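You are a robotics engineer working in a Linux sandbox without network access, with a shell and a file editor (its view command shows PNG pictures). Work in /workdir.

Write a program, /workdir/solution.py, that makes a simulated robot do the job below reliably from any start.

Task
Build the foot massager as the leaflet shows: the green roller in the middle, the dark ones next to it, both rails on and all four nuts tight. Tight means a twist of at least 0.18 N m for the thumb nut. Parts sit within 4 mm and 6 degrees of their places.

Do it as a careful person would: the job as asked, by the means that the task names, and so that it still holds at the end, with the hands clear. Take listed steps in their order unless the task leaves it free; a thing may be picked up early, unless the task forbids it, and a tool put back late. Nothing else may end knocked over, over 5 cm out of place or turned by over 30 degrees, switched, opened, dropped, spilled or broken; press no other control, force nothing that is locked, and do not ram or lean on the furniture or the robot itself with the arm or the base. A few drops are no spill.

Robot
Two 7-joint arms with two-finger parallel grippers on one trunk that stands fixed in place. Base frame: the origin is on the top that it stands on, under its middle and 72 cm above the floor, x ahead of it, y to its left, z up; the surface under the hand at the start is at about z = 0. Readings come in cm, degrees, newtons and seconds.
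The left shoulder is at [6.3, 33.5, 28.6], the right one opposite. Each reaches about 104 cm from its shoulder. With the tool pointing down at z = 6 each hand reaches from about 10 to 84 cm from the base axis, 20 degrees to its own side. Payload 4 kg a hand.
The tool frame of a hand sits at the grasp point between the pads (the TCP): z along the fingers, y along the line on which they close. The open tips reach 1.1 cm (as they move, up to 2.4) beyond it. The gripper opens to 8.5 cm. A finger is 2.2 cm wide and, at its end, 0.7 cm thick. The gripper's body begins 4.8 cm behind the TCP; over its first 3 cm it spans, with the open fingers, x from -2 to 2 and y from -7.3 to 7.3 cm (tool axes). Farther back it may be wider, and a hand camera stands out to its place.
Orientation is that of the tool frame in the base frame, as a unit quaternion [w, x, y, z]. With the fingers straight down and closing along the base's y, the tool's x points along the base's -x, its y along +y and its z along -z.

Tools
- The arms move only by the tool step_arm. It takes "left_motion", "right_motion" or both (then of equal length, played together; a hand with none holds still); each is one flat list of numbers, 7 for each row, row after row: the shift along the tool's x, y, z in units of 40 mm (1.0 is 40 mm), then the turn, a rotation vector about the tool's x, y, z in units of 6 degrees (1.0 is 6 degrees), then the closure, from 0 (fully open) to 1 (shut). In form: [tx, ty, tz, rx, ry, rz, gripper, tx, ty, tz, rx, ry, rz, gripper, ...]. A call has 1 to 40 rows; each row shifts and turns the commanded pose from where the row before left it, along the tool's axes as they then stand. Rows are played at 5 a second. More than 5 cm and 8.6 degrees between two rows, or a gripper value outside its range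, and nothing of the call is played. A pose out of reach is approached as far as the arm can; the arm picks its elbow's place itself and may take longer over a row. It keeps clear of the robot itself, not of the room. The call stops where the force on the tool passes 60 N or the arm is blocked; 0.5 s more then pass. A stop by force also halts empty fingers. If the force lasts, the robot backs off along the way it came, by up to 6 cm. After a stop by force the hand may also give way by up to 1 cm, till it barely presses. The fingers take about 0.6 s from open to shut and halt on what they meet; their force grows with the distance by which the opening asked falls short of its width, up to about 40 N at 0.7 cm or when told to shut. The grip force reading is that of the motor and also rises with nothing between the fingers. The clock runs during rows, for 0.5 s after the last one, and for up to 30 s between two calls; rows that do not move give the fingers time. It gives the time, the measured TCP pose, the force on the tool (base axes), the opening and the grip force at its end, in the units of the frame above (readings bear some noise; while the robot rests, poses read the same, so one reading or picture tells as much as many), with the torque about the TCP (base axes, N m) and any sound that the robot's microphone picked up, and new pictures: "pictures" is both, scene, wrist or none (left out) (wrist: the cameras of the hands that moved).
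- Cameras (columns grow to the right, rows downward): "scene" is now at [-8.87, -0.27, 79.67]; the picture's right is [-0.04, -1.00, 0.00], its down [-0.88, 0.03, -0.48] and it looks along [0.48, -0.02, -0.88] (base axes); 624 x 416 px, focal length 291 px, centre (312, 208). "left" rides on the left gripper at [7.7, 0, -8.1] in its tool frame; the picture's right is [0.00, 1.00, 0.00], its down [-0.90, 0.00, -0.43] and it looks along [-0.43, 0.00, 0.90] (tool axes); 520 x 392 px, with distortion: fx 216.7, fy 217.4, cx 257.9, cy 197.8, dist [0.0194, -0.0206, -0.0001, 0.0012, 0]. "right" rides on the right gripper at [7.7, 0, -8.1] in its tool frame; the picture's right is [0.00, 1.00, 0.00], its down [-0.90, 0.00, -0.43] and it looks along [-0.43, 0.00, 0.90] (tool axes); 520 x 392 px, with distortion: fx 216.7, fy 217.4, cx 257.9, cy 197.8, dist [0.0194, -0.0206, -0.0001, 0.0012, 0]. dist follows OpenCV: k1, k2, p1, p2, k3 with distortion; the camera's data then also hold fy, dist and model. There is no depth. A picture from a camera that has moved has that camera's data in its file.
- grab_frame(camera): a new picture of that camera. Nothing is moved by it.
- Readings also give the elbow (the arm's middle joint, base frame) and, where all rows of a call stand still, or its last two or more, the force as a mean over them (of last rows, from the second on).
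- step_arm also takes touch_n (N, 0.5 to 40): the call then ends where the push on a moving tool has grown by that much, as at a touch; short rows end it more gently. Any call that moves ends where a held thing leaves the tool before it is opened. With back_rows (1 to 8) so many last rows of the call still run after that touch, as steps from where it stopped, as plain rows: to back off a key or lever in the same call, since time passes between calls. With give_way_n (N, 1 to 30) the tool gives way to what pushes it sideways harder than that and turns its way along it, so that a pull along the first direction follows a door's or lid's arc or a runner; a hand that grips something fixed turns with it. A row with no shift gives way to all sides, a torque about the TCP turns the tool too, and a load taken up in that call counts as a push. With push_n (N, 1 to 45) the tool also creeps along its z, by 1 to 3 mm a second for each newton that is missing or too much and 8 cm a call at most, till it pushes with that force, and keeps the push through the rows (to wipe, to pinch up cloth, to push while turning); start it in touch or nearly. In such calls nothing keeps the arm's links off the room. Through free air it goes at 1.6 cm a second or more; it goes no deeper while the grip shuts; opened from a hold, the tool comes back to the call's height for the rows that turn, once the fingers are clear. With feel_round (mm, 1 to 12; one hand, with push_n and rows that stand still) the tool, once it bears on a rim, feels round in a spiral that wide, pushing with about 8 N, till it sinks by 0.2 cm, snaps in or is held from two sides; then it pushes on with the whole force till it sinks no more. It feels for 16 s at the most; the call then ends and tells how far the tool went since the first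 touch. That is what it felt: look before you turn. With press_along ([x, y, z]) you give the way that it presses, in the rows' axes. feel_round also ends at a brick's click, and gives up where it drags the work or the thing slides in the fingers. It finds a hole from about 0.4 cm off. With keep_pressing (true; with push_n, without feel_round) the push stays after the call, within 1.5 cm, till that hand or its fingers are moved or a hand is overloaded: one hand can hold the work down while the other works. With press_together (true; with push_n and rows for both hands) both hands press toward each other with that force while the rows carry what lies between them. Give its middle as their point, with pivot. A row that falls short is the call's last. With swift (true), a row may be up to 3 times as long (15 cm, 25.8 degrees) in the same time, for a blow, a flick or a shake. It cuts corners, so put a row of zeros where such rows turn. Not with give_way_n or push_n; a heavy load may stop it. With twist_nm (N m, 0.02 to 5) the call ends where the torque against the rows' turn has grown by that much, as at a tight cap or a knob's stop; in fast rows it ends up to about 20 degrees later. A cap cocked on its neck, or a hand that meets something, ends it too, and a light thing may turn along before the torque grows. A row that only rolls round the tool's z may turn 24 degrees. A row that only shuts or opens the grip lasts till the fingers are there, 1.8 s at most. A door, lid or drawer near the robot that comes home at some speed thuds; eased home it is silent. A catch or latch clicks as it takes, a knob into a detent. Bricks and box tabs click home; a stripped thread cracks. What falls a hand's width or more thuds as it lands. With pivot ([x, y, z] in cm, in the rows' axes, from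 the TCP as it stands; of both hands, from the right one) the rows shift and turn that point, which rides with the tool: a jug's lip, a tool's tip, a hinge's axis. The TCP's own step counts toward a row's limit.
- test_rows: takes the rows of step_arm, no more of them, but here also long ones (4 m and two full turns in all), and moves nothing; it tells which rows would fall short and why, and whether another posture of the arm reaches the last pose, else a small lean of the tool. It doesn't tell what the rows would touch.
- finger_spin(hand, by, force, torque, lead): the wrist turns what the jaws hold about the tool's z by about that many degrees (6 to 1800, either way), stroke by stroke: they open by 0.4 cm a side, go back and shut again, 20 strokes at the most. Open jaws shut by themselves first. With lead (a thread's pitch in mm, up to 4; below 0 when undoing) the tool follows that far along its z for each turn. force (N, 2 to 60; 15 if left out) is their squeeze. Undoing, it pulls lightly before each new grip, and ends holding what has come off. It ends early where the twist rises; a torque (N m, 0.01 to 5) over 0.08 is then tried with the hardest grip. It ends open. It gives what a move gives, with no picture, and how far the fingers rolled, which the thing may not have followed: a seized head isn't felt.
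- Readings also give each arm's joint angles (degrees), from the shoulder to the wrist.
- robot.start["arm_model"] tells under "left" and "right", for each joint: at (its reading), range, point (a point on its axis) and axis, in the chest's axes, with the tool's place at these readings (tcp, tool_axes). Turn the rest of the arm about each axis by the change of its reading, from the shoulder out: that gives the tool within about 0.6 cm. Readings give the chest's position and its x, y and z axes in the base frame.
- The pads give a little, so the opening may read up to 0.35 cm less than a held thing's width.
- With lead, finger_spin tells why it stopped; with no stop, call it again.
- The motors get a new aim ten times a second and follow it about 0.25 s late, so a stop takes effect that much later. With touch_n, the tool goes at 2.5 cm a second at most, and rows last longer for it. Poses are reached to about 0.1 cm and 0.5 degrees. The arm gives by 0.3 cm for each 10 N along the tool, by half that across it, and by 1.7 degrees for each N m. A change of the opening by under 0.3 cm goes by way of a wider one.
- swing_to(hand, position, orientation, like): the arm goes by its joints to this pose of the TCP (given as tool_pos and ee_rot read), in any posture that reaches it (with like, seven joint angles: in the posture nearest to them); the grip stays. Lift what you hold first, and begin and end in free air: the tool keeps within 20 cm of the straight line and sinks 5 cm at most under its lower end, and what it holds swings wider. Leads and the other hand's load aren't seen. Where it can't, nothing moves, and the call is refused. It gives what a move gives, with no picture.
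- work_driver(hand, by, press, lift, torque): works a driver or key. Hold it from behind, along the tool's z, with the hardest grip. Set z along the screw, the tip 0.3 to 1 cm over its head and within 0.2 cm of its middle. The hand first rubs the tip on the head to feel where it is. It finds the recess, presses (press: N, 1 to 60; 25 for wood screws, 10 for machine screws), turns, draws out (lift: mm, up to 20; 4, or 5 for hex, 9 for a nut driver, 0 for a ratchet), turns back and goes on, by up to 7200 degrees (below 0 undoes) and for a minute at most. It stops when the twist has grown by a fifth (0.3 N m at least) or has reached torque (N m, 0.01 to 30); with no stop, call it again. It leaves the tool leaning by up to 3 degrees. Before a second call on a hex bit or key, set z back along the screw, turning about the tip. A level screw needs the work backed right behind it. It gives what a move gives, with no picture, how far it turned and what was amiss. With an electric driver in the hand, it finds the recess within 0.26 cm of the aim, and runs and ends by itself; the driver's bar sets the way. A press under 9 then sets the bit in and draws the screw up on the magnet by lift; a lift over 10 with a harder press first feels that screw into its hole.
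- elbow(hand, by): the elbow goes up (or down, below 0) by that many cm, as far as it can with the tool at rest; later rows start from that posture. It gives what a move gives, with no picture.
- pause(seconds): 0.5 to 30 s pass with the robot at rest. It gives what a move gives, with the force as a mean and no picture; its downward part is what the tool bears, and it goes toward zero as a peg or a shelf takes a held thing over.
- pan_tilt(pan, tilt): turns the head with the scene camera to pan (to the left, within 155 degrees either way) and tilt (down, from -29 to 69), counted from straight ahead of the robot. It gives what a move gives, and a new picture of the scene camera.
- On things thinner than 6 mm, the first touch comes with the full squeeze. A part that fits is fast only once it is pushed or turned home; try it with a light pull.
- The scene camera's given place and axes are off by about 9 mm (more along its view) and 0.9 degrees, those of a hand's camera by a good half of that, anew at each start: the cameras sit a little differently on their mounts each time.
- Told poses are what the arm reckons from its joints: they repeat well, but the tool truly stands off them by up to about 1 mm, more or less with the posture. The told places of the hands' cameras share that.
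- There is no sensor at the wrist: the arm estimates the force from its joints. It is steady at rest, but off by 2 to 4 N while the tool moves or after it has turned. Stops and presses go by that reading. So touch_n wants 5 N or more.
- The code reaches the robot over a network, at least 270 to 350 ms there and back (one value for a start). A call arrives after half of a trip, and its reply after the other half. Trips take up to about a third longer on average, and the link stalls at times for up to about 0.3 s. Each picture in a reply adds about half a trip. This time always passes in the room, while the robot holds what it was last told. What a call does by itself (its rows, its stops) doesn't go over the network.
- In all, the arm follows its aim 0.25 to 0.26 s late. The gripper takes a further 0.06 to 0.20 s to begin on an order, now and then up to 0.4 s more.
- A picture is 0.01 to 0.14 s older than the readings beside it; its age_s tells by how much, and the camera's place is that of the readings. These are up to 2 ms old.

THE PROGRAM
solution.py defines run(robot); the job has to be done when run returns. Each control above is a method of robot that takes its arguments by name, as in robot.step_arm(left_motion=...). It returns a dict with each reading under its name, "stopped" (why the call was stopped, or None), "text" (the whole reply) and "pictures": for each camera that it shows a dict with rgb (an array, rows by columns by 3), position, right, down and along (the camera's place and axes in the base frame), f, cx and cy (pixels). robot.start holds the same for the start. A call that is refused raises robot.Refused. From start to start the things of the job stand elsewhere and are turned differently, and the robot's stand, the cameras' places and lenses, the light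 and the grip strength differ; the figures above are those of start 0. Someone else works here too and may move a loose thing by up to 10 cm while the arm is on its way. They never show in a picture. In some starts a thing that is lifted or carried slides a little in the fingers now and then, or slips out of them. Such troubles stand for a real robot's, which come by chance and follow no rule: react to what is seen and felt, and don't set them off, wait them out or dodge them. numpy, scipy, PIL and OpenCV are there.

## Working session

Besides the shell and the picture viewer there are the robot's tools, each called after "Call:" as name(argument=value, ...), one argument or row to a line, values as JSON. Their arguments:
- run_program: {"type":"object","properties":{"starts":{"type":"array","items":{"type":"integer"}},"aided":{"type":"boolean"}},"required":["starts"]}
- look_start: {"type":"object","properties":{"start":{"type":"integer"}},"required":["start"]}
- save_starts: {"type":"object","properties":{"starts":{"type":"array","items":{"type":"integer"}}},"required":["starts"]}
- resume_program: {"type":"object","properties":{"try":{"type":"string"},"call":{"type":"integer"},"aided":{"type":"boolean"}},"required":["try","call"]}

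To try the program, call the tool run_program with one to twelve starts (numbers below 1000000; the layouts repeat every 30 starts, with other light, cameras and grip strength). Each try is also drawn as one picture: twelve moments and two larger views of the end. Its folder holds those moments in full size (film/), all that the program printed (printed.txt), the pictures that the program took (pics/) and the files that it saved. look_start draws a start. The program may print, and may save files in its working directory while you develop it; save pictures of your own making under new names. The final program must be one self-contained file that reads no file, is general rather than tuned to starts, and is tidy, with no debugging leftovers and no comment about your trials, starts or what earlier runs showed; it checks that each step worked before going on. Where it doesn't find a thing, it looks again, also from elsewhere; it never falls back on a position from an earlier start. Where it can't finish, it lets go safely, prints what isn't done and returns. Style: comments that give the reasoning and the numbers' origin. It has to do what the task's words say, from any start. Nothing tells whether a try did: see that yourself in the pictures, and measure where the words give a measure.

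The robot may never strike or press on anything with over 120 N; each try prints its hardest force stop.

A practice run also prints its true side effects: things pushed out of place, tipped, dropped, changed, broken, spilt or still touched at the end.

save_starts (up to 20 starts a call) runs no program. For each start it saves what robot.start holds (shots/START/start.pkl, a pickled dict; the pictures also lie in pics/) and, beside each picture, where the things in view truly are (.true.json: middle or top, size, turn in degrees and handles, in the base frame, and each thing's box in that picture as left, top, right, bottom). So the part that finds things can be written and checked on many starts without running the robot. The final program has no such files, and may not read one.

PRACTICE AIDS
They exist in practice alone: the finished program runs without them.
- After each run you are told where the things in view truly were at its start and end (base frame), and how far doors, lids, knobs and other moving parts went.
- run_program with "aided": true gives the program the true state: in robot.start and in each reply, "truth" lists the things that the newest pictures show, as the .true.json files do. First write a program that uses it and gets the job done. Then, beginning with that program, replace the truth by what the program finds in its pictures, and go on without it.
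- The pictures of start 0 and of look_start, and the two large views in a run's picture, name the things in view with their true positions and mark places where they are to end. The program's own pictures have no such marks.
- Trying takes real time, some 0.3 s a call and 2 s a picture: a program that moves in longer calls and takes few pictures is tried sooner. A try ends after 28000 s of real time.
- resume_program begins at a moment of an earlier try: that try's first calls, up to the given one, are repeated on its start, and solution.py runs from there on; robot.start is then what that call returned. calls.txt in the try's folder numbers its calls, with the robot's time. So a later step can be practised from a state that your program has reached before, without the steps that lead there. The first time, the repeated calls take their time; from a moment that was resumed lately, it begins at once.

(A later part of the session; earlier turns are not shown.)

```bash
cd /workdir && sed -n 1,400p src/g_job.py
```

```text
# ---------------------------------------------------------------- the job

ROLLERS = {0: 'jade', -1: 'ribbed', 1: 'ribbed', -2: 'toothed', 2: 'toothed'}    # by slot, as on the leaflet
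STUDS = list(itertools.product((-1, 1), (-1, 1)))                                # (end, side)
WIDTHS = {'jade': 3.4, 'ribbed': 3.4, 'toothed': 3.4, 'rail': 2., 'nut': 2.55}
TABLE = 57                 # from the middle of the work to the table's side edges
TORQUE = .3                # N m: well over the 0.18 asked for, and half of what the fingers can turn


class Mishap(Exception):
    """An attempt failed in a way that another attempt may mend."""


# A way to grip a part: the tool's pose in the base's axes and in the part's, the part's width between
# the pads, and the opening to come with. A plan adds the arm, and how much room the fingers will have.
Grasp = collections.namedtuple('Grasp', 'cost tool grip width opening')
Plan = collections.namedtuple('Plan', Grasp._fields + ('arm', 'gap'))


def grasps(kind, part):
    """Ways to grip a part, the best first. Each option is a table of values and their costs.
    `depth` is how far the tips reach past the part's middle, `spare` how much wider they come open."""
    if kind == 'nut':
        # One that has fallen over is gripped at a slant, so as to stand it up by slanting the other way.
        upright = slant(part) < 12
        pitches = range(-30, 31, 6) if upright else range(-144, 145, 6)
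        options = [{spin: 0 for spin in range(0, 360, 15)}, {0: 0}, {0: 0} if upright else {0: 0, -.5: .3, .5: .3},
                   {a: .08 * abs(a) + bool(a) for a in pitches}, {.3: 0, 0: .7}, {1.5: 0, .8: .6}]
    elif kind == 'rail':
        # 2.8 from the middle, the inner finger will pass between two rollers.
        options = [{0: 0, 180: 0}, {0: 0, -5: 1.5, 5: 1.5}, {2.8: 0, -2.8: 1.5, 0: 2, 5: 2.5},
                   {a: .1 * abs(a) for a in range(-12, 13, 4)}, {.3: 0, .1: .7, -.1: 2}, {1.6: 0, .9: .5}]
    else:
        options = [{0: 0, 180: 0}, {a: 0 for a in range(-32, 33, 8)}, {x: .25 * abs(x) for x in range(-2, 5)},
                   {a: .1 * abs(a) for a in range(-15, 16, 5)}, {.9: 0, .5: .8}, {1.4: 0, .8: .5}]
    sides = [(0, WIDTHS[kind], options)]
    if kind == 'rail' and slant(part) > 30:
        # Across its thickness. Rolled by more than 24 degrees, its diagonal, it turns on edge in the fingers.
        options = [{0: 0, 180: 0}, {a: abs(a) / 30 for a in range(-50, 51, 10)}, {x: abs(x) / 4 for x in (-5, -2, 0, 2, 5)},
                   {0: 0, -10: 1, 10: 1}, {.1: 0, -.3: .5}, {2.7: 0, 1.9: .5}]
        sides += [(-90, .9, options), (90, .9, options)]
    ways = []
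    for side, width, options in sides:
        for choice in itertools.product(*(option.items() for option in options)):
            (spin, roll, offset, pitch, depth, spare), costs = zip(*choice)
            grip = pose(rx=side) @ pose(x=offset, ry=pitch) @ DOWN @ pose(z=depth - tip(width))
            tool = part @ pose(rz=spin) @ pose(rx=roll) @ grip
            lean = 180 - slant(tool)
            if lean < 65:
                ways.append(Grasp(sum(costs) + .04 * lean, tool, grip, width, width + spare))
    return sorted(ways, key=lambda way: way.cost)


class Job:
    def __init__(self, robot):
        self.robot = robot
        self.arms = [Arm(name, robot.start) for name in ('left', 'right')]
        self.frame = self.leaflet = None
        self.trays = {}
        self.middle = np.array([37., 0.])          # of the work; until it is seen, straight ahead
        self.loose = {kind: [] for kind in WIDTHS}
        self.doubts = []                                   # (kind, pose) of parts that a close look didn't find
        self.attempt, self.failures = None, []             # the plan in hand, and those that failed at this step
        self.slots, self.rails, self.nuts = [], [], []     # what is on the frame so far
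        self.shoved_from = 1                               # the wall that the rollers stand clear of
        self.flat, self.tight = [], []                     # the rails and nuts that passed their checks

    # ------------------------------------------------------------ moving

    def play(self, rows, look=False, **options):
        """Plays each arm's rows, together. Returns why they stopped (or None) and the pictures."""
        count = max(map(len, rows.values()))
        rows = {arm: own + [arm.still()] * (count - len(own)) for arm, own in rows.items()}
        for first in range(0, count, 40):
            motions = {arm.name + '_motion': [float(v) for row in own[first:first + 40] for v in row]
                       for arm, own in rows.items()}
            pictures = 'wrist' if look and first + 40 >= count else 'none'
            try:
                reply = self.robot.step_arm(**motions, **options, pictures=pictures)
            except self.robot.Refused as refusal:
                for arm in rows:
                    arm.read(self.robot.pause(seconds=.5))
                    arm.settle(True)
                raise Mishap(f'a move was refused: {refusal}')
            short = any('out of reach' in key for key in reply)
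            stopped = reply['stopped'] or ('out of reach' if short else None)
            if stopped:
                break
        views = []
        for arm in rows:
            arm.read(reply)
            arm.settle(stopped or 'push_n' in options)
            if arm.name in reply.get('pictures', {}):
                views.append(View(reply['pictures'][arm.name], arm.measured, arm.opening, arm.mount))
            if arm.load and arm.opening < .5:
                lost, arm.load = arm.load, None
                raise Mishap(f'the {lost} slipped out of the fingers')
        return stopped, views

    def move(self, arm, *goals, look=False, step=4.5):
        stopped, views = self.play({arm: arm.rows(goals, min(step, 3) if arm.load else step)}, look)
        if stopped:
            raise Mishap(f'the {arm.name} arm stopped: {stopped}')
        return views[0] if look else None

    def feel(self, arm, goal, step=.5, force=6):
        """Goes to the goal unless something is in the way. Returns how far short it ended."""
        stopped, _ = self.play({arm: arm.rows([goal], step)[:-1]}, touch_n=force)
        return norm(arm.measured[:3, 3] - goal[:3, 3]) if stopped else 0.

    def set_fingers(self, arm, width):
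        arm.width = width
        if width:
            arm.load = None
        self.play({arm: [arm.still()]})

    def look(self, arm):
        return self.play({arm: [arm.still()]}, True)[1][0]

    def travel(self, arm, goal, look=False):
        """Up, across as low as is clear, and down to the goal."""
        self.make_room(arm, goal[1, 3])
        points, blocks = arm.points(), self.obstacles()
        floor = STUD_TOP + .3                           # what is carried low has not far to fall
        ends = [raised(T, max(0, floor - apply(T, points)[:, 2].min())) for T in (arm.T, goal)]
        best = None
        for lift, back in ((.8, 0), (2.5, 0), (2.5, 6), (6, 0), (6, 6), (6, 12), (12, 0), (12, 12), (20, 6)):
            way = [raised(T, lift if T[2, 3] < 20 else 0) for T in ends]
            if back:                                    # draw back from the leaflet before turning
                way[1:1] = [pose(x=-back * (T[0, 3] > self.middle[0] - 6)) @ T for T in way]
            poses = [T for a, b in zip(way, way[1:]) for T in arm.path(a, b, 3)]
            gap = min(clearance(apply(T, points), blocks) for T in poses)
            if best is None or gap > best[0]:
                best = gap, way
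            if gap > .9:
                break
        return self.move(arm, *best[1], goal, look=look)

    def rest_pose(self, arm, busy_y=None):
        y = arm.side * self.middle[1] + 30
        if busy_y is not None:
            y = max(y, arm.side * busy_y + 28)
        return hand_at(min(self.middle[0], 34 if y > 45 else 99), arm.side * y, 30)

    def make_room(self, arm, y):
        """Takes the other hand out of the way of work at y."""
        other = self.arms[arm is self.arms[0]]
        rest = self.rest_pose(other, y)
        if other.T[2, 3] < 25 or other.side * (other.T[1, 3] - rest[1, 3]) < -3:
            self.move(other, raised(other.T, max(0, 18 - other.T[2, 3])), rest)

    def look_from(self, poses):
        """Takes both hands to these poses, high over the table, and returns their pictures."""
        rows = {arm: arm.rows([raised(arm.T, max(0, 20 - arm.T[2, 3])), T]) for arm, T in zip(self.arms, poses)}
        stopped, views = self.play(rows, True)
        if stopped:                                     # one arm that falls short stops the other too
            for arm, T in zip(self.arms, poses):
                self.straighten(arm)
                self.play({arm: arm.rows([T])})
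            views = [self.look(arm) for arm in self.arms]
        return views

    def straighten(self, arm):
        """Brings the arm back to its plain posture, from which all the work is in reach.
        It first goes to where its upper arm stands upright and can roll without swinging the hand."""
        bearing = 20 * arm.side
        upright, T = (hand_at(*apply(pose(rz=bearing), [reach, 0, 0])[:2] + arm.shoulder[:2], 28, bearing)
                      for reach in (30, 38))
        self.play({arm: arm.rows([raised(arm.T, max(0, 20 - arm.T[2, 3])), upright], tilt=0)})
        orientation = np.roll(Rotation.from_matrix(T[:3, :3]).as_quat(), 1)
        try:
            arm.read(self.robot.swing_to(hand=arm.name, position=T[:3, 3].tolist(), orientation=orientation.tolist(),
                                         like=[-20., 10., 0., 103., 0., 67., 0.]))
            arm.settle(True)
        except self.robot.Refused as refusal:
            print(f'The {arm.name} arm keeps its posture: {refusal}')

    def untwist(self):
        for arm in self.arms:
            if arm.is_twisted():
                self.straighten(arm)

    # ------------------------------------------------------------ what is where

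    def slot_pose(self, slot):
        return self.frame @ pose(slot * PITCH, 0, AXLE_Z, rz=90)

    def rail_pose(self, side):
        return self.frame @ pose(0, side * STUD_Y, RAIL_Z)

    def nut_pose(self, stud):
        return self.frame @ pose(stud[0] * STUD_X, stud[1] * STUD_Y, NUT_Z)

    def mounted(self):
        return ([(ROLLERS[slot], self.slot_pose(slot)) for slot in self.slots]
                + [('rail', self.rail_pose(side)) for side in self.rails]
                + [('nut', self.nut_pose(stud)) for stud in self.nuts])

    def missing(self, kind):
        total = {'jade': 1, 'nut': 4}.get(kind, 2)
        return total - sum(other == kind for other, _ in self.mounted())

    def obstacles(self, but=None):
        parts = self.mounted() + [(kind, T) for kind, known in self.loose.items() for T in known if T is not but]
        blocks = STANDS + frame_blocks(self.frame) + [b for part in parts for b in part_blocks(*part)]
        blocks += [b for side, T in self.trays.items() for b in tray_blocks(T, side)]
        return blocks + (leaflet_blocks(self.leaflet) if self.leaflet is not None else [])

    def floors(self):
        return ([block(pose(), (-99, 99, -99, 99, -9, 0))]
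                + [block(T, (-14.5, 14.5, -13, 13, -9, .5)) for T in self.trays.values()])

    def fit_frame(self, views, prior, sigma):
        for view in views:
            for slot in self.slots:
                view.hide(apply(prior @ inv(self.frame) @ self.slot_pose(slot), part_points('jade')[:-8]), 1)
        return fit(Frame(self.rails, self.nuts), prior, sigma, views)

    def search_frame(self, views):
        """Finds the frame anywhere in these pictures."""
        for _, T in candidates('frame', views, 2, shape=Frame(self.rails, self.nuts)):
            T = T @ pose(z=-WALL_TOP)
            # Its two ends are alike; keep the way round that the slots and sides are numbered by.
            if T[:3, 0] @ (self.frame[:3, 0] if self.frame is not None else [0, -1, 0]) < 0:
                T = T @ pose(rz=180)
            T, share = fit(Frame(self.rails, self.nuts), T, [.6, .6, .3, .3, .3, 2], views)
            if share > .6:
                self.frame = raised(levelled(T), -T[2, 3])
                return True
        return False

    def outlooks(self):
        """Pairs of poses that show the whole table between them, the most telling first."""
        x, y = self.middle
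        for ahead, aside, facing, lean in ((0, 30, 0, 0), (0, 16, 0, 0), (-8, 24, 0, 20), (-3, 45, -50, 0),
                                           (-10, 48, 0, 15), (-6, 30, 90, 0)):
            yield [pose(x + ahead, y + arm.side * aside, 30, ry=lean) @ hand_at(0, 0, 0, arm.side * facing)
                   for arm in self.arms]

    def get_bearings(self):
        """Finds the frame, the trays and the leaflet, and calibrates both cameras on the frame."""
        for poses in self.outlooks():
            views = self.look_from(poses)
            if self.search_frame(views):
                break
        else:
            raise Mishap('the frame is not to be seen')
        self.middle[1] = self.frame[1, 3]
        self.untwist()
        for arm, far in zip(self.arms, views[:]):
            self.calibrate_camera(arm, far)
        views = self.look_from(next(self.outlooks()))
        for score, T in candidates('tray', views, 2):
            if score > .3:
                self.trays[np.sign(T[1, 3] - self.frame[1, 3])] = T @ pose(z=-.5)
        if self.trays:
            self.middle = np.mean([T[:2, 3] for T in self.trays.values()], 0) * [1, 0] + [3, self.middle[1]]
        score, T = candidates('leaflet', views, 1)[0]
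        self.leaflet = T @ pose(x=-1) if score > .7 else None
        self.search_parts(views, WIDTHS)

    def calibrate_camera(self, arm, far):
        """Three close pictures with the wrist turned, and a far one, tell the camera's true place."""
        x, y = self.frame[:2, 3]
        bearing = heading(arm.wrist(hand_at(x, y, 0)))
        for _ in range(3):
            views = [far]
            for roll, z, aside in ((110, 17, 5), (20, 12, -3), (-70, 16, -4)):
                T = hand_at(x, y + aside * arm.side, z, bearing - roll * arm.side) @ pose(x=-3)
                self.make_room(arm, T[1, 3])
                views.append(self.move(arm, T, look=True))
            T, share = calibrate(views, self.frame)
            if share > .65:
                self.frame = levelled(T)
                return
            arm.mount[:] = 0
            views = self.look_from(next(self.outlooks()))
            self.search_frame(views)
            far = views[self.arms.index(arm)]
        raise Mishap(f'the {arm.name} camera could not be calibrated')

    def is_on_frame(self, T):
        return (abs(apply(inv(self.frame), T[:3, 3])[:2]) < [16, 11]).all()

    def doubt(self, kind, T):
        return sum(name == kind and norm(T[:2, 3] - other[:2, 3]) < 2 for name, other in self.doubts)

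    def all_found(self, kind):
        return sum(not self.doubt(kind, T) for T in self.loose[kind]) >= self.missing(kind)

    def search_parts(self, views, kinds, rise=0):
        """Adds the loose parts that these pictures show and that are not known yet.
        With a `rise` it looks for those that have fallen onto the frame."""
        hidden = [] if rise else [apply(T, part_points(kind)) for kind, T in self.mounted()]
        if self.leaflet is not None:                    # its drawings show the very parts that are looked for
            hidden.append(apply(self.leaflet @ pose(ry=27), lattice((0, 0, -21, 21, 0, 30), 2)))
        views = [view.without(hidden) for view in views]
        for kind in (kind for kind in kinds if not self.all_found(kind)):
            known, mounted = self.loose[kind], [T for name, T in self.mounted() if name == kind]

            def is_new(T):
                return all(norm(T[:3, 3] - other[:3, 3]) > 1.8 for other in known + mounted)

            sigma = np.array({'rail': [1, .4, .6, 12, 4, 1.5], 'nut': [.3, .3, .3, 3, 3, 0]}.get(
                kind, [.5, .4, .5, 0, 5, 3])) * ([1, 1, 2, 1, 2, 1] if rise else 1)
            for score, T in candidates(kind, views, self.missing(kind) + len(mounted) + 2, rise):
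                in_range = self.is_on_frame(T) if rise else abs(T[1, 3] - self.middle[1]) < TABLE
                if score > .45 and in_range and is_new(T) and not self.all_found(kind):
                    T, share = fit(SHAPES[kind], raised(T, -.7 * (kind == 'nut')), sigma, views, 2)
                    if share > .52 and is_new(T) and colour_share(kind, T, views) > .5:
                        known.append(T)

    def survey(self, kind):
        """Looks the table over afresh, from more and more places, until all parts of that kind are found."""
        self.loose = {name: [] for name in WIDTHS}
        for number, poses in enumerate(self.outlooks()):
            views = self.look_from(poses)
            if number == 0:
                self.search_frame(views)
            self.search_parts(views, WIDTHS)
            if number in (1, 5):                        # these show the frame best
                self.search_parts(views, [kind], rise=4)
            if self.all_found(kind):
                break
        if not self.loose[kind]:
            raise Mishap(f'no loose {kind} is to be seen')

    def see_frame(self, arm, view):
        """Fits the frame in a close picture; moves that follow are then free of the arm's own error."""
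        T, share = self.fit_frame([view], raised(self.frame, -self.frame[2, 3]), [.25, .25, .06, .15, .15, .6])
        if share > .55:
            self.frame = levelled(T)
            return True
        other = self.arms[arm is self.arms[0]]
        views = [self.move(arm, raised(arm.T, 26 - arm.T[2, 3]), look=True), self.look(other)]
        if not self.search_frame(views):
            raise Mishap('the frame is not where it was')
        return False

    # ------------------------------------------------------------ picking up

    def goals(self, kind, place):
        """The poses that a part may have at its place, each with a cost."""
        if kind == 'nut':                               # the stud is seen best from across its rail
            return [(abs(np.cos(np.radians(a))), self.nut_pose(place) @ pose(rz=a)) for a in range(0, 360, 15)]
        T = self.rail_pose(place) if kind == 'rail' else self.slot_pose(place)
        return [(0, T), (0, T @ pose(rz=180))]

    def best_goal(self, arm, kind, grip, places):
        """The easiest (cost, place, part's pose) for this grip, or None if the arm can't get there."""
        best = None
        if slant(grip) < 130:                           # the hand would lie almost on the work
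            return None
        if kind in PIECES and abs(grip[0, 3]) > 5:      # the fingers would land on a wall
            return None
        for place in places:
            for cost, T in self.goals(kind, place):
                tool = T @ grip
                cost += abs(arm.roll(tool)) / 150 + .02 * abs(T[1, 3] - arm.shoulder[1])
                if (best is None or cost < best[0]) and arm.reaches(tool) and arm.reaches(raised(tool, 5)):
                    if self.leaflet is None or clearance(apply(tool, hand_points(OPEN)),
                                                         leaflet_blocks(self.leaflet)) > 1:
                        best = cost, place, T
        return best

    def handicap(self, arm, tool, part):
        """What speaks against this arm for this grip: a twisted wrist, the other side of the table, failures."""
        crossing = max(0, arm.side * (self.middle[1] - part[1, 3]) - 10)
        again = [norm(six(inv(failed.tool) @ tool) / [1, 1, 1, 10, 10, 10]) < 1.2
                 for failed in self.failures if failed.arm is arm]
        return abs(arm.roll(tool)) / 150 + .12 * crossing + len(again) + 3 * sum(again)

    def plan(self, kind, part, places, arms):
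        """The best plan for taking this part to one of these places, or None."""
        blocks, floors = self.obstacles(but=part), self.floors()
        best, onward = None, {}
        for grasp in grasps(kind, part):
            if best and grasp.cost > best.cost:
                break
            extra = {}
            for arm in arms:
                if arm.reaches(grasp.tool) and arm.reaches(grasp.tool @ pose(z=-6.5)):
                    key = arm, grasp.grip.round(2).tobytes()
                    if key not in onward:               # with no goal, it takes laying down and a second grip
                        onward[key] = (self.best_goal(arm, kind, grasp.grip, places) or [8])[0]
                    extra[arm] = self.handicap(arm, grasp.tool, part) + onward[key]
            if extra and not (best and grasp.cost + min(extra.values()) > best.cost):
                arm = min(extra, key=extra.get)
                points = apply(grasp.tool, hand_points(grasp.opening, grasp.width))
                # Half a centimetre covers the errors of sight and arm; the floor's height is known better.
                gap = min(clearance(points, blocks), clearance(points, floors) + .4)
                cost = grasp.cost + extra[arm] + 6 * max(0, .5 - gap) + 40 * max(0, .1 - gap)
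                if not best or cost < best.cost:
                    best = Plan(cost, *grasp[1:], arm, gap)
        return best

    def choose(self, kind, places):
        """The pose of the loose part that is to go next, and the plan for it."""
        if not self.all_found(kind):
```

```bash
cd /workdir && sed -n 400,800p src/g_job.py
```

```text
        if not self.all_found(kind):
            self.survey(kind)
        known = self.loose[kind]
        plans = {index: self.plan(kind, T, places, self.arms) for index, T in enumerate(known)}
        # One that lies on the frame is in the way of the others, so it goes first.
        rank = {index: plan.cost - 50 * self.is_on_frame(known[index]) + 100 * self.doubt(kind, known[index])
                for index, plan in plans.items() if plan}
        if not rank:
            raise Mishap(f'the {kind} is out of reach')
        index = min(rank, key=rank.get)
        self.attempt = plans[index]
        return known[index], plans[index]

    def inspect(self, kind, part, plan, places):
        """Looks at the part from close by, and ends over it. Returns its true pose and the plan for that."""
        arm, views = plan.arm, []
        # Looks from the sides give its height and tilt. A rail's roll needs both sides.
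        above = plan.tool @ pose(-2, 0, -10)
        above = raised(above, max(0, 15.5 - above[2, 3]))
        sides = [pose(*s * 8 * unit(above[:3, 1] * [1, 1, 0])) @ above for s in (-1, 1)]
        points, blocks = arm.points(), self.obstacles()
        sides = [T for T in sides if norm(arm.wrist(T)) < FARTHEST and clearance(apply(T, points), blocks) > 1]
        sides.sort(key=lambda T: norm(T[:2, 3] - arm.T[:2, 3]))
        arm.width = 6.5
        for T in sides[:1 + (kind == 'rail')] or [above]:
            views.append(self.move(arm, T, look=True) if views else self.travel(arm, T, look=True))
        for _ in range(4):
            arm.width = plan.opening
            views.append(self.move(arm, plan.tool @ pose(z=-6.5), look=True))
            self.loose[kind] = [T for T in self.loose[kind] if T is not part]
            seemed, part = part, fit_loose(kind, part, views)
            if part is None:
                self.doubts.append((kind, seemed))
                raise Mishap(f'the {kind} is not where it seemed to be')
            plan = self.plan(kind, part, places, [arm])
            if plan is None:
                raise Mishap(f'the {arm.name} arm cannot grip the {kind}')
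            self.attempt = plan
            off = six(inv(arm.T) @ plan.tool @ pose(z=-6.5))
            if norm(off[:3]) < 1.5 and norm(off[3:]) < 20:
                break
        return part, plan

    def drag(self, kind, part, plan):
        """Draws a part that lies too near to something for a finger to pass a little away from that,
        with the shut fingertips pressed on it. Returns whether there was a way to do so."""
        arm, points, blocks = plan.arm, apply(part, part_points(kind)), self.obstacles()
        shift = max((pose(*apply(pose(rz=a), [2.5, 0, 0])) for a in range(0, 360, 15)),
                    key=lambda shift: clearance(apply(shift, points), blocks))
        press = hand_at(*part[:2, 3], points[:, 2].max() + tip(0), facing_and_lean(plan.tool)[0])
        if not (clearance(apply(shift, points), blocks) > 2 and arm.reaches(press) and arm.reaches(shift @ press)):
            return False
        arm.width = 0
        self.move(arm, raised(press, 3), raised(press, 1.2))
        self.feel(arm, raised(press, -.8), .3)
        self.play({arm: arm.rows([shift @ arm.T], .4)}, push_n=6)
        self.move(arm, raised(arm.T, 4), step=1.5)
        self.loose[kind].append(shift @ part)
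        return True

    def pick(self, kind, places):
        """Takes up a loose part of that kind and returns the arm that holds it."""
        for drags_left in (2, 1, 0):
            part, plan = self.inspect(kind, *self.choose(kind, places), places)
            if plan.gap > .25 or not drags_left or not self.drag(kind, part, plan):
                break
        arm = plan.arm
        arm.width = plan.opening
        self.move(arm, plan.tool @ pose(z=-4))
        short = self.feel(arm, plan.tool, force=8)
        if short > .5:
            raise Mishap(f'the fingers met something on their way to the {kind}')
        if short:
            self.move(arm, arm.T @ pose(z=-.15))
        self.set_fingers(arm, 0)
        # A rail that is 0.07 too wide is caught by its corners, where it can snap round.
        slack = .07 + .04 * len(self.failures) if kind == 'rail' else .3
        if not -.25 < arm.opening - plan.width < slack:
            raise Mishap(f'the fingers did not close on the {kind} as they should')
        arm.load, arm.grip = kind, plan.grip @ inv(plan.tool) @ arm.measured
        self.move(arm, raised(arm.T, 2.5), step=1)
        return arm

    def see_load(self, arm, view):
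        """Measures how the part lies in the fingers. The pads fix it sideways; it can slide and tip."""
        kind, prior = arm.load, view.tool @ inv(arm.grip)
        if kind == 'nut':
            shape, sigmas = Hole(), ([.2, .08, .03, .3, 2, 0], [.4, .08, .4, .3, 15, 0])
        else:
            shape, sigmas = SHAPES[kind], ([.25, .08, .15, .2, 1.2, .4], [1.2, .08, .6, .2, 7, .4])
        T, share = best_fit(shape, prior, [view], [(pose(), sigmas[0], 0), (pose(), sigmas[1], .05)])
        if share < .45:
            raise Mishap(f'the {kind} does not lie in the fingers as it should')
        arm.grip = inv(T) @ view.tool
        view.hide(apply(T, part_points(kind)), 2)

    def line_up(self, arm, place, hover):
        """Brings the load to `hover` from its place and measures both in one picture.
        Returns the pose that the load is to have there."""
        for _ in range(5):
            found = self.best_goal(arm, arm.load, arm.grip, [place])
            if found is None:
                raise Mishap(f'the {arm.load} cannot be put in place with this grip')
            on_frame = inv(self.frame) @ found[2]
            tool = self.frame @ hover @ on_frame @ arm.grip
            near = norm(six(inv(arm.T) @ tool)) < 8
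            view = self.move(arm, tool, look=True) if near else self.travel(arm, tool, look=True)
            self.see_load(arm, view)
            if self.see_frame(arm, view):
                off = six(inv(arm.T) @ self.frame @ hover @ on_frame @ arm.grip)
                if norm(off[:3]) < .7 and norm(off[3:]) < 2.5:
                    return self.frame @ on_frame
        raise Mishap(f'the {arm.load} could not be lined up')

    def height_over(self, arm, goal):
        """How far the load is above its goal."""
        return (arm.measured @ inv(arm.grip))[2, 3] - goal[2, 3]

    def let_go(self, arm, spare=1.2):
        self.set_fingers(arm, arm.opening + spare)
        self.move(arm, arm.T @ pose(z=-4), step=1.5)

    def free_spot(self, arm):
        """The nearest pose in which the load can lie free and be taken again, or None."""
        kind, blocks, floors = arm.load, self.obstacles(), self.floors()
        now = arm.T @ inv(arm.grip)
        hand, part = hand_points(arm.opening + 1.6), part_points(kind)
        x0, y0 = self.middle
        spots = [(x, y, a) for x in np.arange(13, x0 + 10, 2) for y in np.arange(y0 - 44, y0 + 45, 2)
                 for a in range(0, 360, 30)]
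        spots.sort(key=lambda s: np.hypot(s[0] - now[0, 3], s[1] - now[1, 3])
                   + abs(wrap(s[2] - heading(now[:, 0]))) / 30)
        # A nut that lay upside down can only be turned onto its rim in one go.
        # A rail that was on edge is let go at a slant, from which it falls flat.
        turns = {'nut': [pose(ry=a) for a in (90, -90, 102, -102)], 'rail': [pose(rx=a) for a in (50, -50)]}
        for turn in [pose()] + turns.get(kind, []):
            if slant(turn @ arm.grip) < 120:
                continue
            rest = -min(apply(turn, part)[:, 2].min(), apply(turn @ arm.grip, hand)[:, 2].min() - .1)
            for x, y, a in spots:
                on_tray = any(abs(apply(inv(T), [x, y, 0]))[:2].max() < 13 for T in self.trays.values())
                T = pose(x, y, rest + .5 * on_tray, rz=a) @ turn
                plumb = hand_at(x, y, 3, heading(arm.wrist(hand_at(x, y, 3))))
                tool = T @ arm.grip
                if (arm.reaches(tool) and arm.reaches(plumb) and clearance(apply(T, part), blocks) > 1.8
                        and clearance(apply(tool, hand), blocks) > .7 and clearance(apply(tool, hand), floors) > 0):
                    return T
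        return None

    def put_down(self, arm):
        """Lays the load down on a free spot."""
        kind = arm.load
        self.move(arm, raised(arm.T, 3), step=1.5)
        T = self.free_spot(arm)
        if T is None:
            raise Mishap(f'there is no free spot for the {kind}')
        self.travel(arm, raised(T @ arm.grip, 2))
        self.feel(arm, raised(T @ arm.grip, -.2), .4)
        self.let_go(arm, 1.6)

    def take(self, kind, places):
        """Picks up a part with a grip that lets it go to one of these places. Returns the arm and that place."""
        for _ in range(4):
            arm = self.pick(kind, places)
            found = self.best_goal(arm, kind, arm.grip, places)
            if found:
                return arm, found[1]
            self.put_down(arm)
        raise Mishap(f'the {kind} could not be gripped in a useful way')

    def reach_down(self, arm, on_frame, opening):
        """Takes the open fingers down to a pose that is given in the frame's axes."""
        arm.width = opening
        for _ in range(3):
            if self.see_frame(arm, self.travel(arm, raised(self.frame @ on_frame, 5), look=True)):
                self.move(arm, raised(self.frame @ on_frame, 2.5))
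                if self.feel(arm, self.frame @ on_frame, force=8) < .5:
                    return
                break
        raise Mishap('the fingers did not get to their place on the frame')

    def nearest_hand(self, poses):
        """The arm, and that one of these poses in the frame's axes, which take the least moving."""
        ways = [(norm(six(inv(arm.T) @ self.frame @ T) * [1, 1, 1, .1, .1, .1]), arm, T)
                for arm in self.arms for T in poses if arm.reaches(self.frame @ T)]
        if not ways:
            raise Mishap('the frame is out of reach')
        return min(ways, key=lambda way: way[0])[1:]

    # ------------------------------------------------------------ the steps of the leaflet

    def mount_roller(self, kind):
        free = [slot for slot, name in ROLLERS.items() if name == kind and slot not in self.slots]
        arm, slot = self.take(kind, free)
        nudge, grip = 0, None
        for _ in range(4):
            goal = self.line_up(arm, slot, pose(z=5.2))
            # It has 0.1 of room at each end. The end that met a wall has been tipped up in the fingers.
            if grip is not None:
                nudge += .05 * np.clip(six(grip @ inv(arm.grip))[4], -1, 1)
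            goal, grip = goal @ pose(x=nudge), arm.grip
            self.move(arm, raised(goal, 3) @ arm.grip, step=1)
            self.feel(arm, raised(goal, -.3) @ arm.grip)
            if self.height_over(arm, goal) < .35:
                break
            self.move(arm, raised(arm.T, 5.2 - self.height_over(arm, goal)), step=1)
        else:
            raise Mishap(f'the {kind} roller does not go into its slot')
        self.shove(arm, 1)
        self.let_go(arm)
        T, share = fit(SHAPES[kind], self.slot_pose(slot), [.3, .3, .4, 0, 3, 2], [self.look(arm)])
        off = six(inv(self.slot_pose(slot)) @ T)
        if share < .5 or norm(off[:3]) > .6 or norm(off[4:]) > 4:
            raise Mishap(f'the {kind} roller does not lie in its slot')
        self.slots.append(slot)

    def shove(self, arm, side):
        """Slides the gripped roller away from the wall on that side. A roller reaches as high as
        the rails, and one that is off centre by its 0.1 of play would hold the rail up."""
        self.move(arm, pose(*self.frame[:3, 1] * -side * .25) @ raised(arm.T, .05))

    def shove_rollers(self, side):
        grip = DOWN @ pose(z=.9 - tip(WIDTHS['jade']))
        for slot in sorted(self.slots):
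            arm, tool = self.nearest_hand([pose(slot * PITCH, 0, AXLE_Z, rz=a) @ grip for a in (90, -90)])
            self.reach_down(arm, tool, 4.7)
            self.set_fingers(arm, 0)
            self.shove(arm, side)
            self.set_fingers(arm, 4.6)
            self.move(arm, raised(arm.T, 4), step=1.5)
        self.shoved_from = side

    def mount_rail(self, side):
        if self.shoved_from != side:
            self.shove_rollers(side)
        arm, _ = self.take('rail', [side])
        # Its holes are only 0.12 wider than the studs, so after a miss try round about.
        for dx, dy in ((0, 0), (0, 0), (.1, 0), (-.1, 0), (0, .1), (0, -.1), (.15, .15), (-.15, -.15)):
            # Look from beside the wall, which the rail would hide from right above.
            goal = self.line_up(arm, side, pose(0, -2.6 * side, 3)) @ pose(dx, dy)
            self.move(arm, raised(goal, 3) @ arm.grip, raised(goal, 2.5) @ arm.grip, step=1)
            self.feel(arm, raised(goal, 1.2) @ arm.grip, .3)
            # A stud under one end tips the rail in the fingers before any force is felt.
            self.see_load(arm, self.look(arm))
            holes = apply(arm.measured @ inv(arm.grip), [[-STUD_X, 0, -.45], [STUD_X, 0, -.45]])
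            if holes[:, 2].max() - self.frame[2, 3] < STUD_TOP - .35:
                break
            self.move(arm, raised(arm.T, 2), step=1)
        else:
            raise Mishap('the rail does not go onto its studs')
        outward = pose(*self.frame[:3, 1] * side * .06)
        self.feel(arm, outward @ raised(arm.T, -.25 - self.height_over(arm, goal)), .3)
        self.let_go(arm, .9)
        self.rails.append(side)

    def check_rail(self, side):
        """Sees that the rail lies flat on its wall. One that does not is put on again."""
        for _ in range(2):
            arm, above = self.nearest_hand([pose(0, side * STUD_Y, RAIL_Z, rz=a) @ pose(-3, 0, 9) @ DOWN
                                            for a in (0, 180)])
            arm.width = OPEN
            views = [self.travel(arm, self.frame @ pose(y=side * aside) @ above, look=True) for aside in (-7, 3)]
            T, share = fit(SHAPES['rail'], self.rail_pose(side), [.2, .2, .4, 6, 2, .4], views)
            off = six(inv(self.rail_pose(side)) @ T)
            if share > .5 and abs(off[2]) < .27 and abs(off[4]) < 1.5:
                self.flat.append(side)
                return
            if share < .5 or off[2] > 1:                # this is not a roller holding it up
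                break
            self.shove_rollers(side)
        self.rails.remove(side)
        raise Mishap('a rail does not lie flat on its wall')

    def gauge_nut(self, arm, stud):
        """Stands the held nut on the rail for a moment. One picture cannot tell how deep it sits in
        the fingers, and that is needed to tell the stud's tip from the start of its thread."""
        inward = pose(x=-4.5 * stud[0])                 # so far that the fingers clear the stud
        goal = self.line_up(arm, stud, inward @ pose(z=2.2))
        spot = self.frame @ inward @ inv(self.frame) @ goal
        self.move(arm, raised(spot, .8) @ arm.grip, step=1)
        if not self.feel(arm, raised(spot, -.8) @ arm.grip, .25):
            raise Mishap('the nut did not meet the rail')
        arm.grip = pose(z=self.height_over(arm, goal)) @ arm.grip
        self.move(arm, raised(arm.T, 2.2), step=1)

    def mount_nut(self):
        arm, stud = self.take('nut', [stud for stud in STUDS if stud not in self.nuts])
        for dx, dy in ((0, 0), (.15, 0), (-.15, 0), (0, 0), (0, .15), (0, -.15)):
            if dx == dy == 0:
                self.gauge_nut(arm, stud)
            goal = self.line_up(arm, stud, pose(z=2.2)) @ pose(dx, dy)
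            self.move(arm, raised(goal, 1.6) @ arm.grip, step=1)
            self.feel(arm, raised(goal, .2) @ arm.grip, .25)
            # The thread starts 0.6 above the tight place; on the stud's tip the nut is at 1.2.
            if self.height_over(arm, goal) > .85:
                self.play({arm: [arm.still()] * 2}, push_n=8, feel_round=3, press_along=(-arm.T[2, :3]).tolist())
            if self.height_over(arm, goal) < .85:
                self.let_go(arm)
                self.nuts.append(stud)
                return
            self.move(arm, raised(arm.T, 1), step=1)
        raise Mishap('the nut does not go onto its stud')

    def spin(self, arm, by, **limit):
        """Turns the nut along its thread, whose pitch is 1 mm. Returns whether it came to the torque."""
        reply = self.robot.finger_spin(hand=arm.name, by=by, lead=float(np.sign(by)), **limit)
        arm.read(reply)
        arm.settle(True)
        arm.width = min(OPEN, arm.opening)
        return 'torque' in (reply['stopped'] or '')

    def nut_height(self, arm, stud):
        """Feels with shut fingers how far the nut is above its tight place."""
        self.move(arm, raised(arm.T, 3), step=1.5)
        self.set_fingers(arm, 0)
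        top = NUT_Z + .9 + tip(0)
        self.feel(arm, raised(arm.T, top - .9 - arm.T[2, 3]), .3)
        height = arm.T[2, 3] - top
        self.move(arm, raised(arm.T, 3), step=1.5)
        return height

    def tighten(self, stud):
        grip = pose(stud[0] * STUD_X, stud[1] * STUD_Y, NUT_Z + .4 + tip(WIDTHS['nut']) - .3)
        arm, tool = self.nearest_hand([grip @ pose(rz=a) @ DOWN for a in (0, 90, 180, 270)])
        self.reach_down(arm, tool, 4.2)
        # It has 6.2 turns to go. Strokes that watch the torque are slow, so they come last.
        self.spin(arm, 1700)
        tight = any(self.spin(arm, 1200, torque=TORQUE) for _ in range(3))
        height = self.nut_height(arm, stud)
        if tight and abs(height) < .3:
            self.tight.append(stud)
            return
        if tight and height > 0:                        # jammed on its thread: undo it
            self.reach_down(arm, tool, 4.2)
            self.spin(arm, -1500)
        if not -.3 < height < .45:
            self.nuts.remove(stud)
        raise Mishap('the nut did not get tight')

    # ------------------------------------------------------------ the whole job

    def steps(self):
        """What is still to do, in the leaflet's order, as (description, method, arguments)."""
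        steps = [(f'put in a {kind} roller', self.mount_roller, kind)
                 for slot, kind in ROLLERS.items() if slot not in self.slots]
        for side in (1, -1):
            steps += [('put on a rail', self.mount_rail, side)] * (side not in self.rails)
            steps += [('see that the rail lies flat', self.check_rail, side)] * (side not in self.flat)
        steps += [('tighten a nut', self.tighten, stud) for stud in self.nuts if stud not in self.tight]
        return steps + [('put on and tighten a nut', self.mount_nut)] * self.missing('nut')

    def clear_up(self):
        """Leaves both hands empty and clear of the work."""
        for arm in self.arms:
            for lay_down in (self.put_down, self.put_down, self.lower):
                try:
                    if arm.load:
                        lay_down(arm)
                except Mishap as mishap:
                    print(f'While clearing up: {mishap}.')
            if arm.T[2, 3] < 15:
                self.set_fingers(arm, min(OPEN, max(arm.opening + 1, 3)))
                self.play({arm: arm.rows([arm.T @ pose(z=-5)], 1.5)})
        self.loose = {kind: [] for kind in WIDTHS}

    def lower(self, arm):
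        """Sets the load down right where it is."""
        self.feel(arm, raised(arm.T, -arm.T[2, 3]))
        self.set_fingers(arm, arm.opening + 2)

    def build(self):
        """Does step after step. After a mishap it clears up, looks again and starts that step over."""
        self.get_bearings()
        fewest, tries = np.inf, 0
        while self.steps() and tries < 10:
            _, step, *arguments = self.steps()[0]
            self.attempt = None
            try:
                self.untwist()
                step(*arguments)
            except Mishap as mishap:
                print(f'Trying again: {mishap}.')
                self.failures += [self.attempt] if self.attempt else []
                self.clear_up()
            left = len(self.steps()) + self.missing('nut')      # a nut that is off has two steps to go
            tries += 1
            if left < fewest:
                fewest, tries, self.failures = left, 0, []


def run(robot):
    job = Job(robot)
    try:
        job.build()
    except Mishap as mishap:
        print(f'Giving up: {mishap}.')
        job.clear_up()
    job.look_from([job.rest_pose(arm) for arm in job.arms])
    undone = [step[0] for step in job.steps()]
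    print('Not done: ' + '; '.join(undone) + '.' if undone else 'The foot massager is built.')
```

```bash
cd /workdir && cat dev/tail.py dev/quick.py dev/drop.py dev/lg.sh dev/sum.sh dev/lib.py dev/mkresume.py dev/ed.py; ls runs | tail -20
```

```text
# ======================= development logging (not part of the final program)
import pickle, time, traceback, builtins, functools, os
np.set_printoptions(precision=2, suppress=True, linewidth=200)
LOG = open('log.txt', 'w'); JOINTS = open('joints.txt', 'w'); ST = {'t': 0, 'n': 0, 'truth': None, 'depth': 0}; VIEWS = []; T0 = time.time()
def log(*a): builtins.print('%4d %6.1f' % (ST['n'], ST['t']), ' ' * ST['depth'], *a, file=LOG, flush=True)
def print(*a): log('PRINT', *a); builtins.print('%.0f' % ST['t'], *a)
def fmt(a):
    if isinstance(a, np.ndarray) and a.shape == (4, 4):
        if a[2, 2] < -.3: f, l = facing_and_lean(a); return '<%.2f %.2f %.2f f%.1f l%.0f>' % (*a[:3, 3], f, norm(l))
        return '<%.2f %.2f %.2f h%.1f s%.1f>' % (*a[:3, 3], heading(a[:, 0]), slant(a))
    if isinstance(a, Arm): return a.name
    if isinstance(a, Plan): return '%.1f %s %s grip%s w%.1f gap%.2f' % (a.cost, a.arm.name, fmt(a.tool), six(a.grip @ inv(DOWN)).round(1), a.opening, a.gap)
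    if isinstance(a, View): return 'v%d' % a.id
    if isinstance(a, (list, tuple)): return '[' + ' '.join(map(fmt, a)) + ']'
    if isinstance(a, (float, np.floating)): return '%.2f' % a
    if isinstance(a, Job): return ''
    if isinstance(a, dict): return ''
    if isinstance(a, (Frame, Rail, Turned, Hole)): return next((k for k, v in SHAPES.items() if v is a), 'frame')
    return str(a)
def near(name, p):
    c = [t for t in ST['truth'] or [] if name in t['name'] and 'tray' not in t['name']]
    if not c: return ''
    t = min(c, key=lambda t: norm(t['centre'] - p)); return 'TRUE %s y%s t%s' % (t['centre'], t['yaw'], t['tilt'])
def trace(owner, name, enter=False, extra=None, brief=False):
    f = owner[name] if isinstance(owner, dict) else getattr(owner, name)
    @functools.wraps(f)
    def g(*a, **k):
        if enter: log('>', name, fmt(a), 'real %.0f cpu %.0f' % (time.time() - T0, time.process_time()))
        ST['depth'] += 1
        try: r = f(*a, **k)
        finally: ST['depth'] -= 1
        if extra or not enter: log(name, '' if enter else fmt([x for x in (a[:3] if brief else a) if not isinstance(x, np.ndarray)]), '->', fmt(r), extra(r, *a) if extra else '')
        return r
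    if isinstance(owner, dict): owner[name] = g
    else: setattr(owner, name, g)
_vi = View.__init__
def _init(self, picture, tool, width, mount):
    _vi(self, picture, tool, width, mount); self.id = len(VIEWS)
    p = dict(picture); p['rgb'] = cv2.imencode('.png', picture['rgb'])[1]
    VIEWS.append(1); os.makedirs('views', exist_ok=True)
    pickle.dump({'pic': p, 'w': width, 'tool': tool, 'mount': mount.copy(), 'truth': ST['truth'], 'n': ST['n']}, open('views/%d.pkl' % self.id, 'wb'))
View.__init__ = _init
G = globals()
trace(G, 'calibrate', extra=lambda r, v, f: str(v[0].mount))
trace(G, 'fit_loose', extra=lambda r, k, T, v: near(k, T[:3, 3]))
trace(G, 'best_fit', brief=True)
_fit = fit
def fit(shape, prior, sigma, views, tries=4):
    r = _fit(shape, prior, sigma, views, tries); caller = traceback.extract_stack(limit=2)[0].name
    if caller in ('check_rail', 'mount_roller', 'fit_loose'): log(' fit', caller, fmt(views), six(inv(prior) @ r[0]), '%.2f' % r[1], near('rail' if isinstance(shape, Rail) else 'roller', r[0][:3, 3]))
    return r
for n in 'mount_roller mount_rail mount_nut shove_rollers survey put_down clear_up straighten tighten get_bearings check_rail gauge_nut lower drag'.split():
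    if hasattr(Job, n): trace(Job, n, True)
trace(Job, 'plan'); trace(Job, 'search_frame', extra=lambda r, j, *a: fmt(j.frame)); trace(Job, 'nut_height', extra=lambda r, j, a, s: near('nut', j.nut_pose(s)[:3, 3])); trace(Job, 'free_spot')
trace(Job, 'fit_frame', extra=lambda r, *a: near('frame', r[0][:3, 3]))
trace(Job, 'see_load', extra=lambda r, j, a, v: 'in tool %s ' % six(inv(DOWN @ a.grip)) + near(a.load, (v.tool @ inv(a.grip))[:3, 3]))
trace(Job, 'feel', extra=lambda r, j, a, g, *x: fmt(g) + ' at ' + fmt(a.measured))
trace(Job, 'height_over'); trace(Job, 'set_fingers', extra=lambda r, j, a, w: a.opening)
trace(Job, 'search_parts', extra=lambda r, j, *a: ' '.join(k + fmt(v) for k, v in j.loose.items() if v) + ' trays ' + fmt(list(j.trays.values())) + ' leaflet ' + fmt(j.leaflet))
_untwist = Job.untwist
def _keep(self):
    os.makedirs('state', exist_ok=True)
    pickle.dump(({k: v for k, v in self.__dict__.items() if k not in ('robot', 'arms', 'attempt', 'failures')}, [a.__dict__ for a in self.arms]), open('state/%d.pkl' % ST['n'], 'wb'))
    if self.leaflet is not None or self.trays: log('STATE')
    _untwist(self)
Job.untwist = _keep
class Proxy:
    def __init__(self, robot): self._r = robot; self.start = robot.start; self.Refused = robot.Refused
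    def __getattr__(self, name):
        def call(**k):
            try: r = getattr(self._r, name)(**k)
            except self._r.Refused as e: log('REFUSED', name, e); raise
            ST['n'] += 1; ST['t'] = r.get('clock', ST['t']); ST['truth'] = r.get('truth') or ST['truth']
            odd = {a: b for a, b in r.items() if not a.startswith(('left_', 'right_', 'chest', 'head')) and 'joints allow' not in a and a not in ('text', 'clock', 'pictures', 'truth', 'stopped')}
            builtins.print(ST['n'], name, *[(r.get(h + '_tool_pos'), r.get(h + '_joint angles'), r.get(h + '_gripper_width'), r.get(h + '_contact_force')) for h in ('left', 'right') if h + '_motion' in k or k.get('hand') == h], r['stopped'], file=JOINTS, flush=True)
            odd = {a: b for a, b in odd.items() if 'changed by as much' not in a + str(b) and not ('touch_n' in k and a.startswith('stopped in row'))}
            if name != 'step_arm' or odd or (r['stopped'] and 'touch_n' not in k):
                h = k.get('hand') or ('left' if 'left_motion' in k else 'right')
                log('CALL', name, {a: b for a, b in k.items() if 'motion' not in a}, r['stopped'], odd, r.get(h + '_tool_pos'), r.get(h + '_joint angles'), r.get(h + '_gripper_width'))
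            return r
        return call
_run = run
def run(robot):
    cv2.setNumThreads(1)
    try: G.get('experiment', _run)(Proxy(robot))
    except Exception: log(traceback.format_exc()); builtins.print(traceback.format_exc()[-600:])
    log('END real %.0f cpu %.0f' % (time.time() - T0, time.process_time()))

def _quick(self, stud):
    log('quick tighten'); self.tight.append(stud)
Job.tighten = _quick

# practice only: lets a carried part fall now and then, to exercise the recovery
DROP = {'p': {'jade': .25, 'ribbed': .25, 'toothed': .3, 'rail': .45, 'nut': .4}, 'rng': None, 'last': -99, 'count': collections.Counter()}
_play = Job.play
def _dropping(self, rows, look=False, **options):
    if DROP['rng'] is None: DROP['rng'] = np.random.default_rng(int(abs(self.robot.start['pictures']['scene']['f']) * 1000))
    rng, arm = DROP['rng'], next(iter(rows)); own = rows[arm]
    stack = [f.name for f in traceback.extract_stack()]
    if arm.load and 'travel' in stack and 'line_up' in stack and len(own) > 10 and not DROP['count'][arm.load] > (arm.load == 'nut') and rng.random() < DROP['p'][arm.load]:
        r = int(len(own) * (rng.uniform(.6, .95) if rng.random() < .6 else rng.uniform(.1, .6)))
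        wide = 1 - (arm.opening + 1.5) / OPEN; DROP['count'][arm.load] += 1
        rows = {arm: own[:r] + [row[:6] + [wide] for row in own[r:r + 2]] + [[0.] * 6 + [wide]] * 3 + [[0.] * 6 + [1.]] * 5}
        log('INJECT', arm.load, r, len(own)); kind = arm.load
        try: return _play(self, rows, True)
        finally: log('FELL', fmt(arm.measured), near({'jade': 'jade', 'ribbed': 'ribbed', 'toothed': 'toothed'}.get(kind, kind), arm.measured[:3, 3]))
    return _play(self, rows, look, **options)
Job.play = _dropping
#!/bin/bash
# lg.sh RUN_startS from to
grep -v "best_fit\|search_parts\|search_frame\|swing_to" /workdir/runs/$1/log.txt | awk -v a=$2 -v b=$3 '$2>=a&&$2<=b' | cut -c1-${4:-210}
#!/bin/bash
# summary of a run's logs
for d in /workdir/runs/$1_start*; do echo "== $(basename $d) $(tail -n1 $d/log.txt)"; grep "height_over\|> mount_\|feel_round\|nut_height\|> straighten\|check_rail \[v\|> put_down\|> survey\|PRINT\|> shove" $d/log.txt | awk '{ if ($3==">") printf "|%d %s: ", $2, substr($4,1,12); else if ($3=="CALL") printf "FR "; else if ($3=="PRINT") printf "!! "; else if ($3=="fit") { match($0, /\] \[[^]]*\]/); split(substr($0,RSTART+3,RLENGTH-4),a," "); printf "[z%s p%s] ", a[3], a[5] } else if ($3=="nut_height") printf "NH%s ", $9; else if ($NF!=last) printf "%s ", $NF; last=$NF }' | sed 's/mount_//g; s/straighten: /S /g; s/shove_roller: /sh /g'; echo; done
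import sys,glob,pickle,time
for f in sorted(glob.glob('/workdir/src/*.py')): exec(compile(open(f).read(),f,'exec'))
sys.path.insert(0,'/workdir/dev')
from lm import load,mont
np.set_printoptions(precision=2,suppress=True,linewidth=200)
S=(1,2,3,4,6,11,15,19,23,24,25,28)
def overlay(v,items,sc=2,mask=True):
    im=v.rgb.copy()
    if mask: im[v.clear==0]=im[v.clear==0]*.7+[0,0,50]
    im=cv2.resize(im.astype(np.uint8),None,fx=sc,fy=sc,interpolation=cv2.INTER_CUBIC)
    for shape,T,*c in items:
        for u in v.trace(shape,T)[1]:
            u=(u+.5)*sc-.5; cv2.circle(im,(int(round(u[0])),int(round(u[1]))),1,c[0] if c else (0,255,255),-1)
    return im
def crop(v,im,c,half,sc=2):
    u=np.round(v.project(np.array(c,float))*sc).astype(int); im=cv2.copyMakeBorder(im,1000,1000,1000,1000,0); u=np.clip(u,-500,1500)+1000
    return im[u[1]-half[1]:u[1]+half[1],u[0]-half[0]:u[0]+half[0]]
def truth(L,name):
    out={}
    for d in L:
        for t in d['truth'] or []:
            if name in t['name'] and 'tray' not in t['name'].replace(name,''): out[tuple(t['centre'])]=t
    return list(out.values())
CAMERA = pose(7.7, 0, -8.15, -20.0, -20.0, 88.33)
def toolof(p):
    T=np.eye(4); T[:3,:3]=Rotation.from_matrix(np.array([p['right'],p['down'],p['along']]).T).as_matrix(); T[:3,3]=p['position']; return T@inv(CAMERA)
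def rview(run,i,mount=None):
    d=pickle.load(open(f'/workdir/runs/{run}/views/{i}.pkl','rb')); p=dict(d['pic']); p['rgb']=cv2.imdecode(p['rgb'],1)
    v=View(p,d.get('tool') if 'tool' in d else toolof(p),d['w'],d['mount'] if mount is None else mount); v.truth=d['truth']; v.w=d['w']; v.n=d['n']; return v
def zoom(v,c,half,sc,items=(),mask=False):
    u=v.project(np.array(c,float)); M=np.array([[sc,0,half*sc-u[0]*sc],[0,sc,half*sc-u[1]*sc]],float)
    src=v.rgb.copy()
    if mask: src[v.clear==0]=src[v.clear==0]*.7+[0,0,50]
    im=cv2.warpAffine(src.clip(0,255).astype(np.uint8),M,(int(2*half*sc),int(2*half*sc)),flags=cv2.INTER_CUBIC)
    for shape,T,*col in items:
        for p in v.trace(shape,T)[1]:
            q=M@[*p,1]; cv2.circle(im,(int(round(q[0])),int(round(q[1]))),1,col[0] if col else (0,255,255),-1)
    return im
def save(name,ims,n=3):
    while len(ims)%n: ims=ims+[0*ims[0]]
    cv2.imwrite('/workdir/v/'+name,np.vstack([np.hstack(ims[i:i+n]) for i in range(0,len(ims),n)])[...,::-1])
import sys,base64
run,call=sys.argv[1:3]
b=base64.b64encode(open(f'/workdir/runs/{run}/state/{call}.pkl','rb').read()).decode()
open('/workdir/dev/resume.py','w').write(f'''
import base64
def _resume(self):
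    own, arms = pickle.loads(base64.b64decode({b!r}))
    self.__dict__.update(own); ST['n'] = {call}
    for a, d in zip(self.arms, arms): a.__dict__.update(d)
Job.get_bearings = _resume
''')
class Ed:
    def __init__(s,f): s.f='/workdir/'+f; s.s=open(s.f).read()
    def __enter__(s): return s
    def __exit__(s,t,*a):
        if t is None: open(s.f,'w').write(s.s)
    def sub(s,a,b,n=1):
        assert s.s.count(a)==n,(s.s.count(a),a); s.s=s.s.replace(a,b)
    def between(s,a,b,new):
        i=s.s.index(a); j=s.s.index(b,i) if b else len(s.s); s.s=s.s[:i]+new+s.s[j:]
019_start49
019_start54
019_start56
019_start57
020_start64
020_start75
020_start77
020_start79
020_start82
020_start87
020_start88
020_start89
021_start69
021_start70
021_start72
021_start73
021_start74
021_start76
021_start78
021_start80
```

```bash
cd /workdir && cut -c1-230 runs/021_start70/log.txt | head -60; grep -n "^10\b\|^ *10 " layouts.txt | head
```

```text
   0    0.0  > get_bearings [] real 0 cpu 1
   1    6.0   search_frame [ [v0 v1]] -> False None
   2   11.8   search_frame [ [v2 v3]] -> True <30.61 46.71 0.00 h0.1 s0.0>
   5   24.9   calibrate [[v2 v4 v5 v6]] -> [<30.45 47.94 -0.00 h1.9 s0.1> 0.44] [-0.17  0.06  0.02  0.92 -0.1  -1.06]
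   6   30.3   search_frame [ [v7 v8]] -> True <27.07 -1.00 0.00 h77.4 s0.0>
  10   45.3   calibrate [[v7 v9 v10 v11]] -> [<27.07 -1.00 0.00 h77.4 s0.0> 0.00] [0. 0. 0. 0. 0. 0.]
  11   50.4   search_frame [ [v12 v13]] -> True <27.06 -0.99 0.00 h77.4 s0.0>
  15   64.8   calibrate [[v12 v14 v15 v16]] -> [<27.06 -0.99 0.00 h77.4 s0.0> 0.00] [0. 0. 0. 0. 0. 0.]
  16   69.8   search_frame [ [v17 v18]] -> True <27.06 -1.01 0.00 h77.4 s0.0>
  16   69.8  PRINT Giving up: the left camera could not be calibrated.
  16   69.8  > clear_up [] real 83 cpu 16
  17   73.0  PRINT Not done: put in a jade roller; put in a ribbed roller; put in a ribbed roller; put in a toothed roller; put in a toothed roller; put on a rail; see that the rail lies flat; put on a rail; see that the rail lies
  17   73.0  END real 86 cpu 16
```

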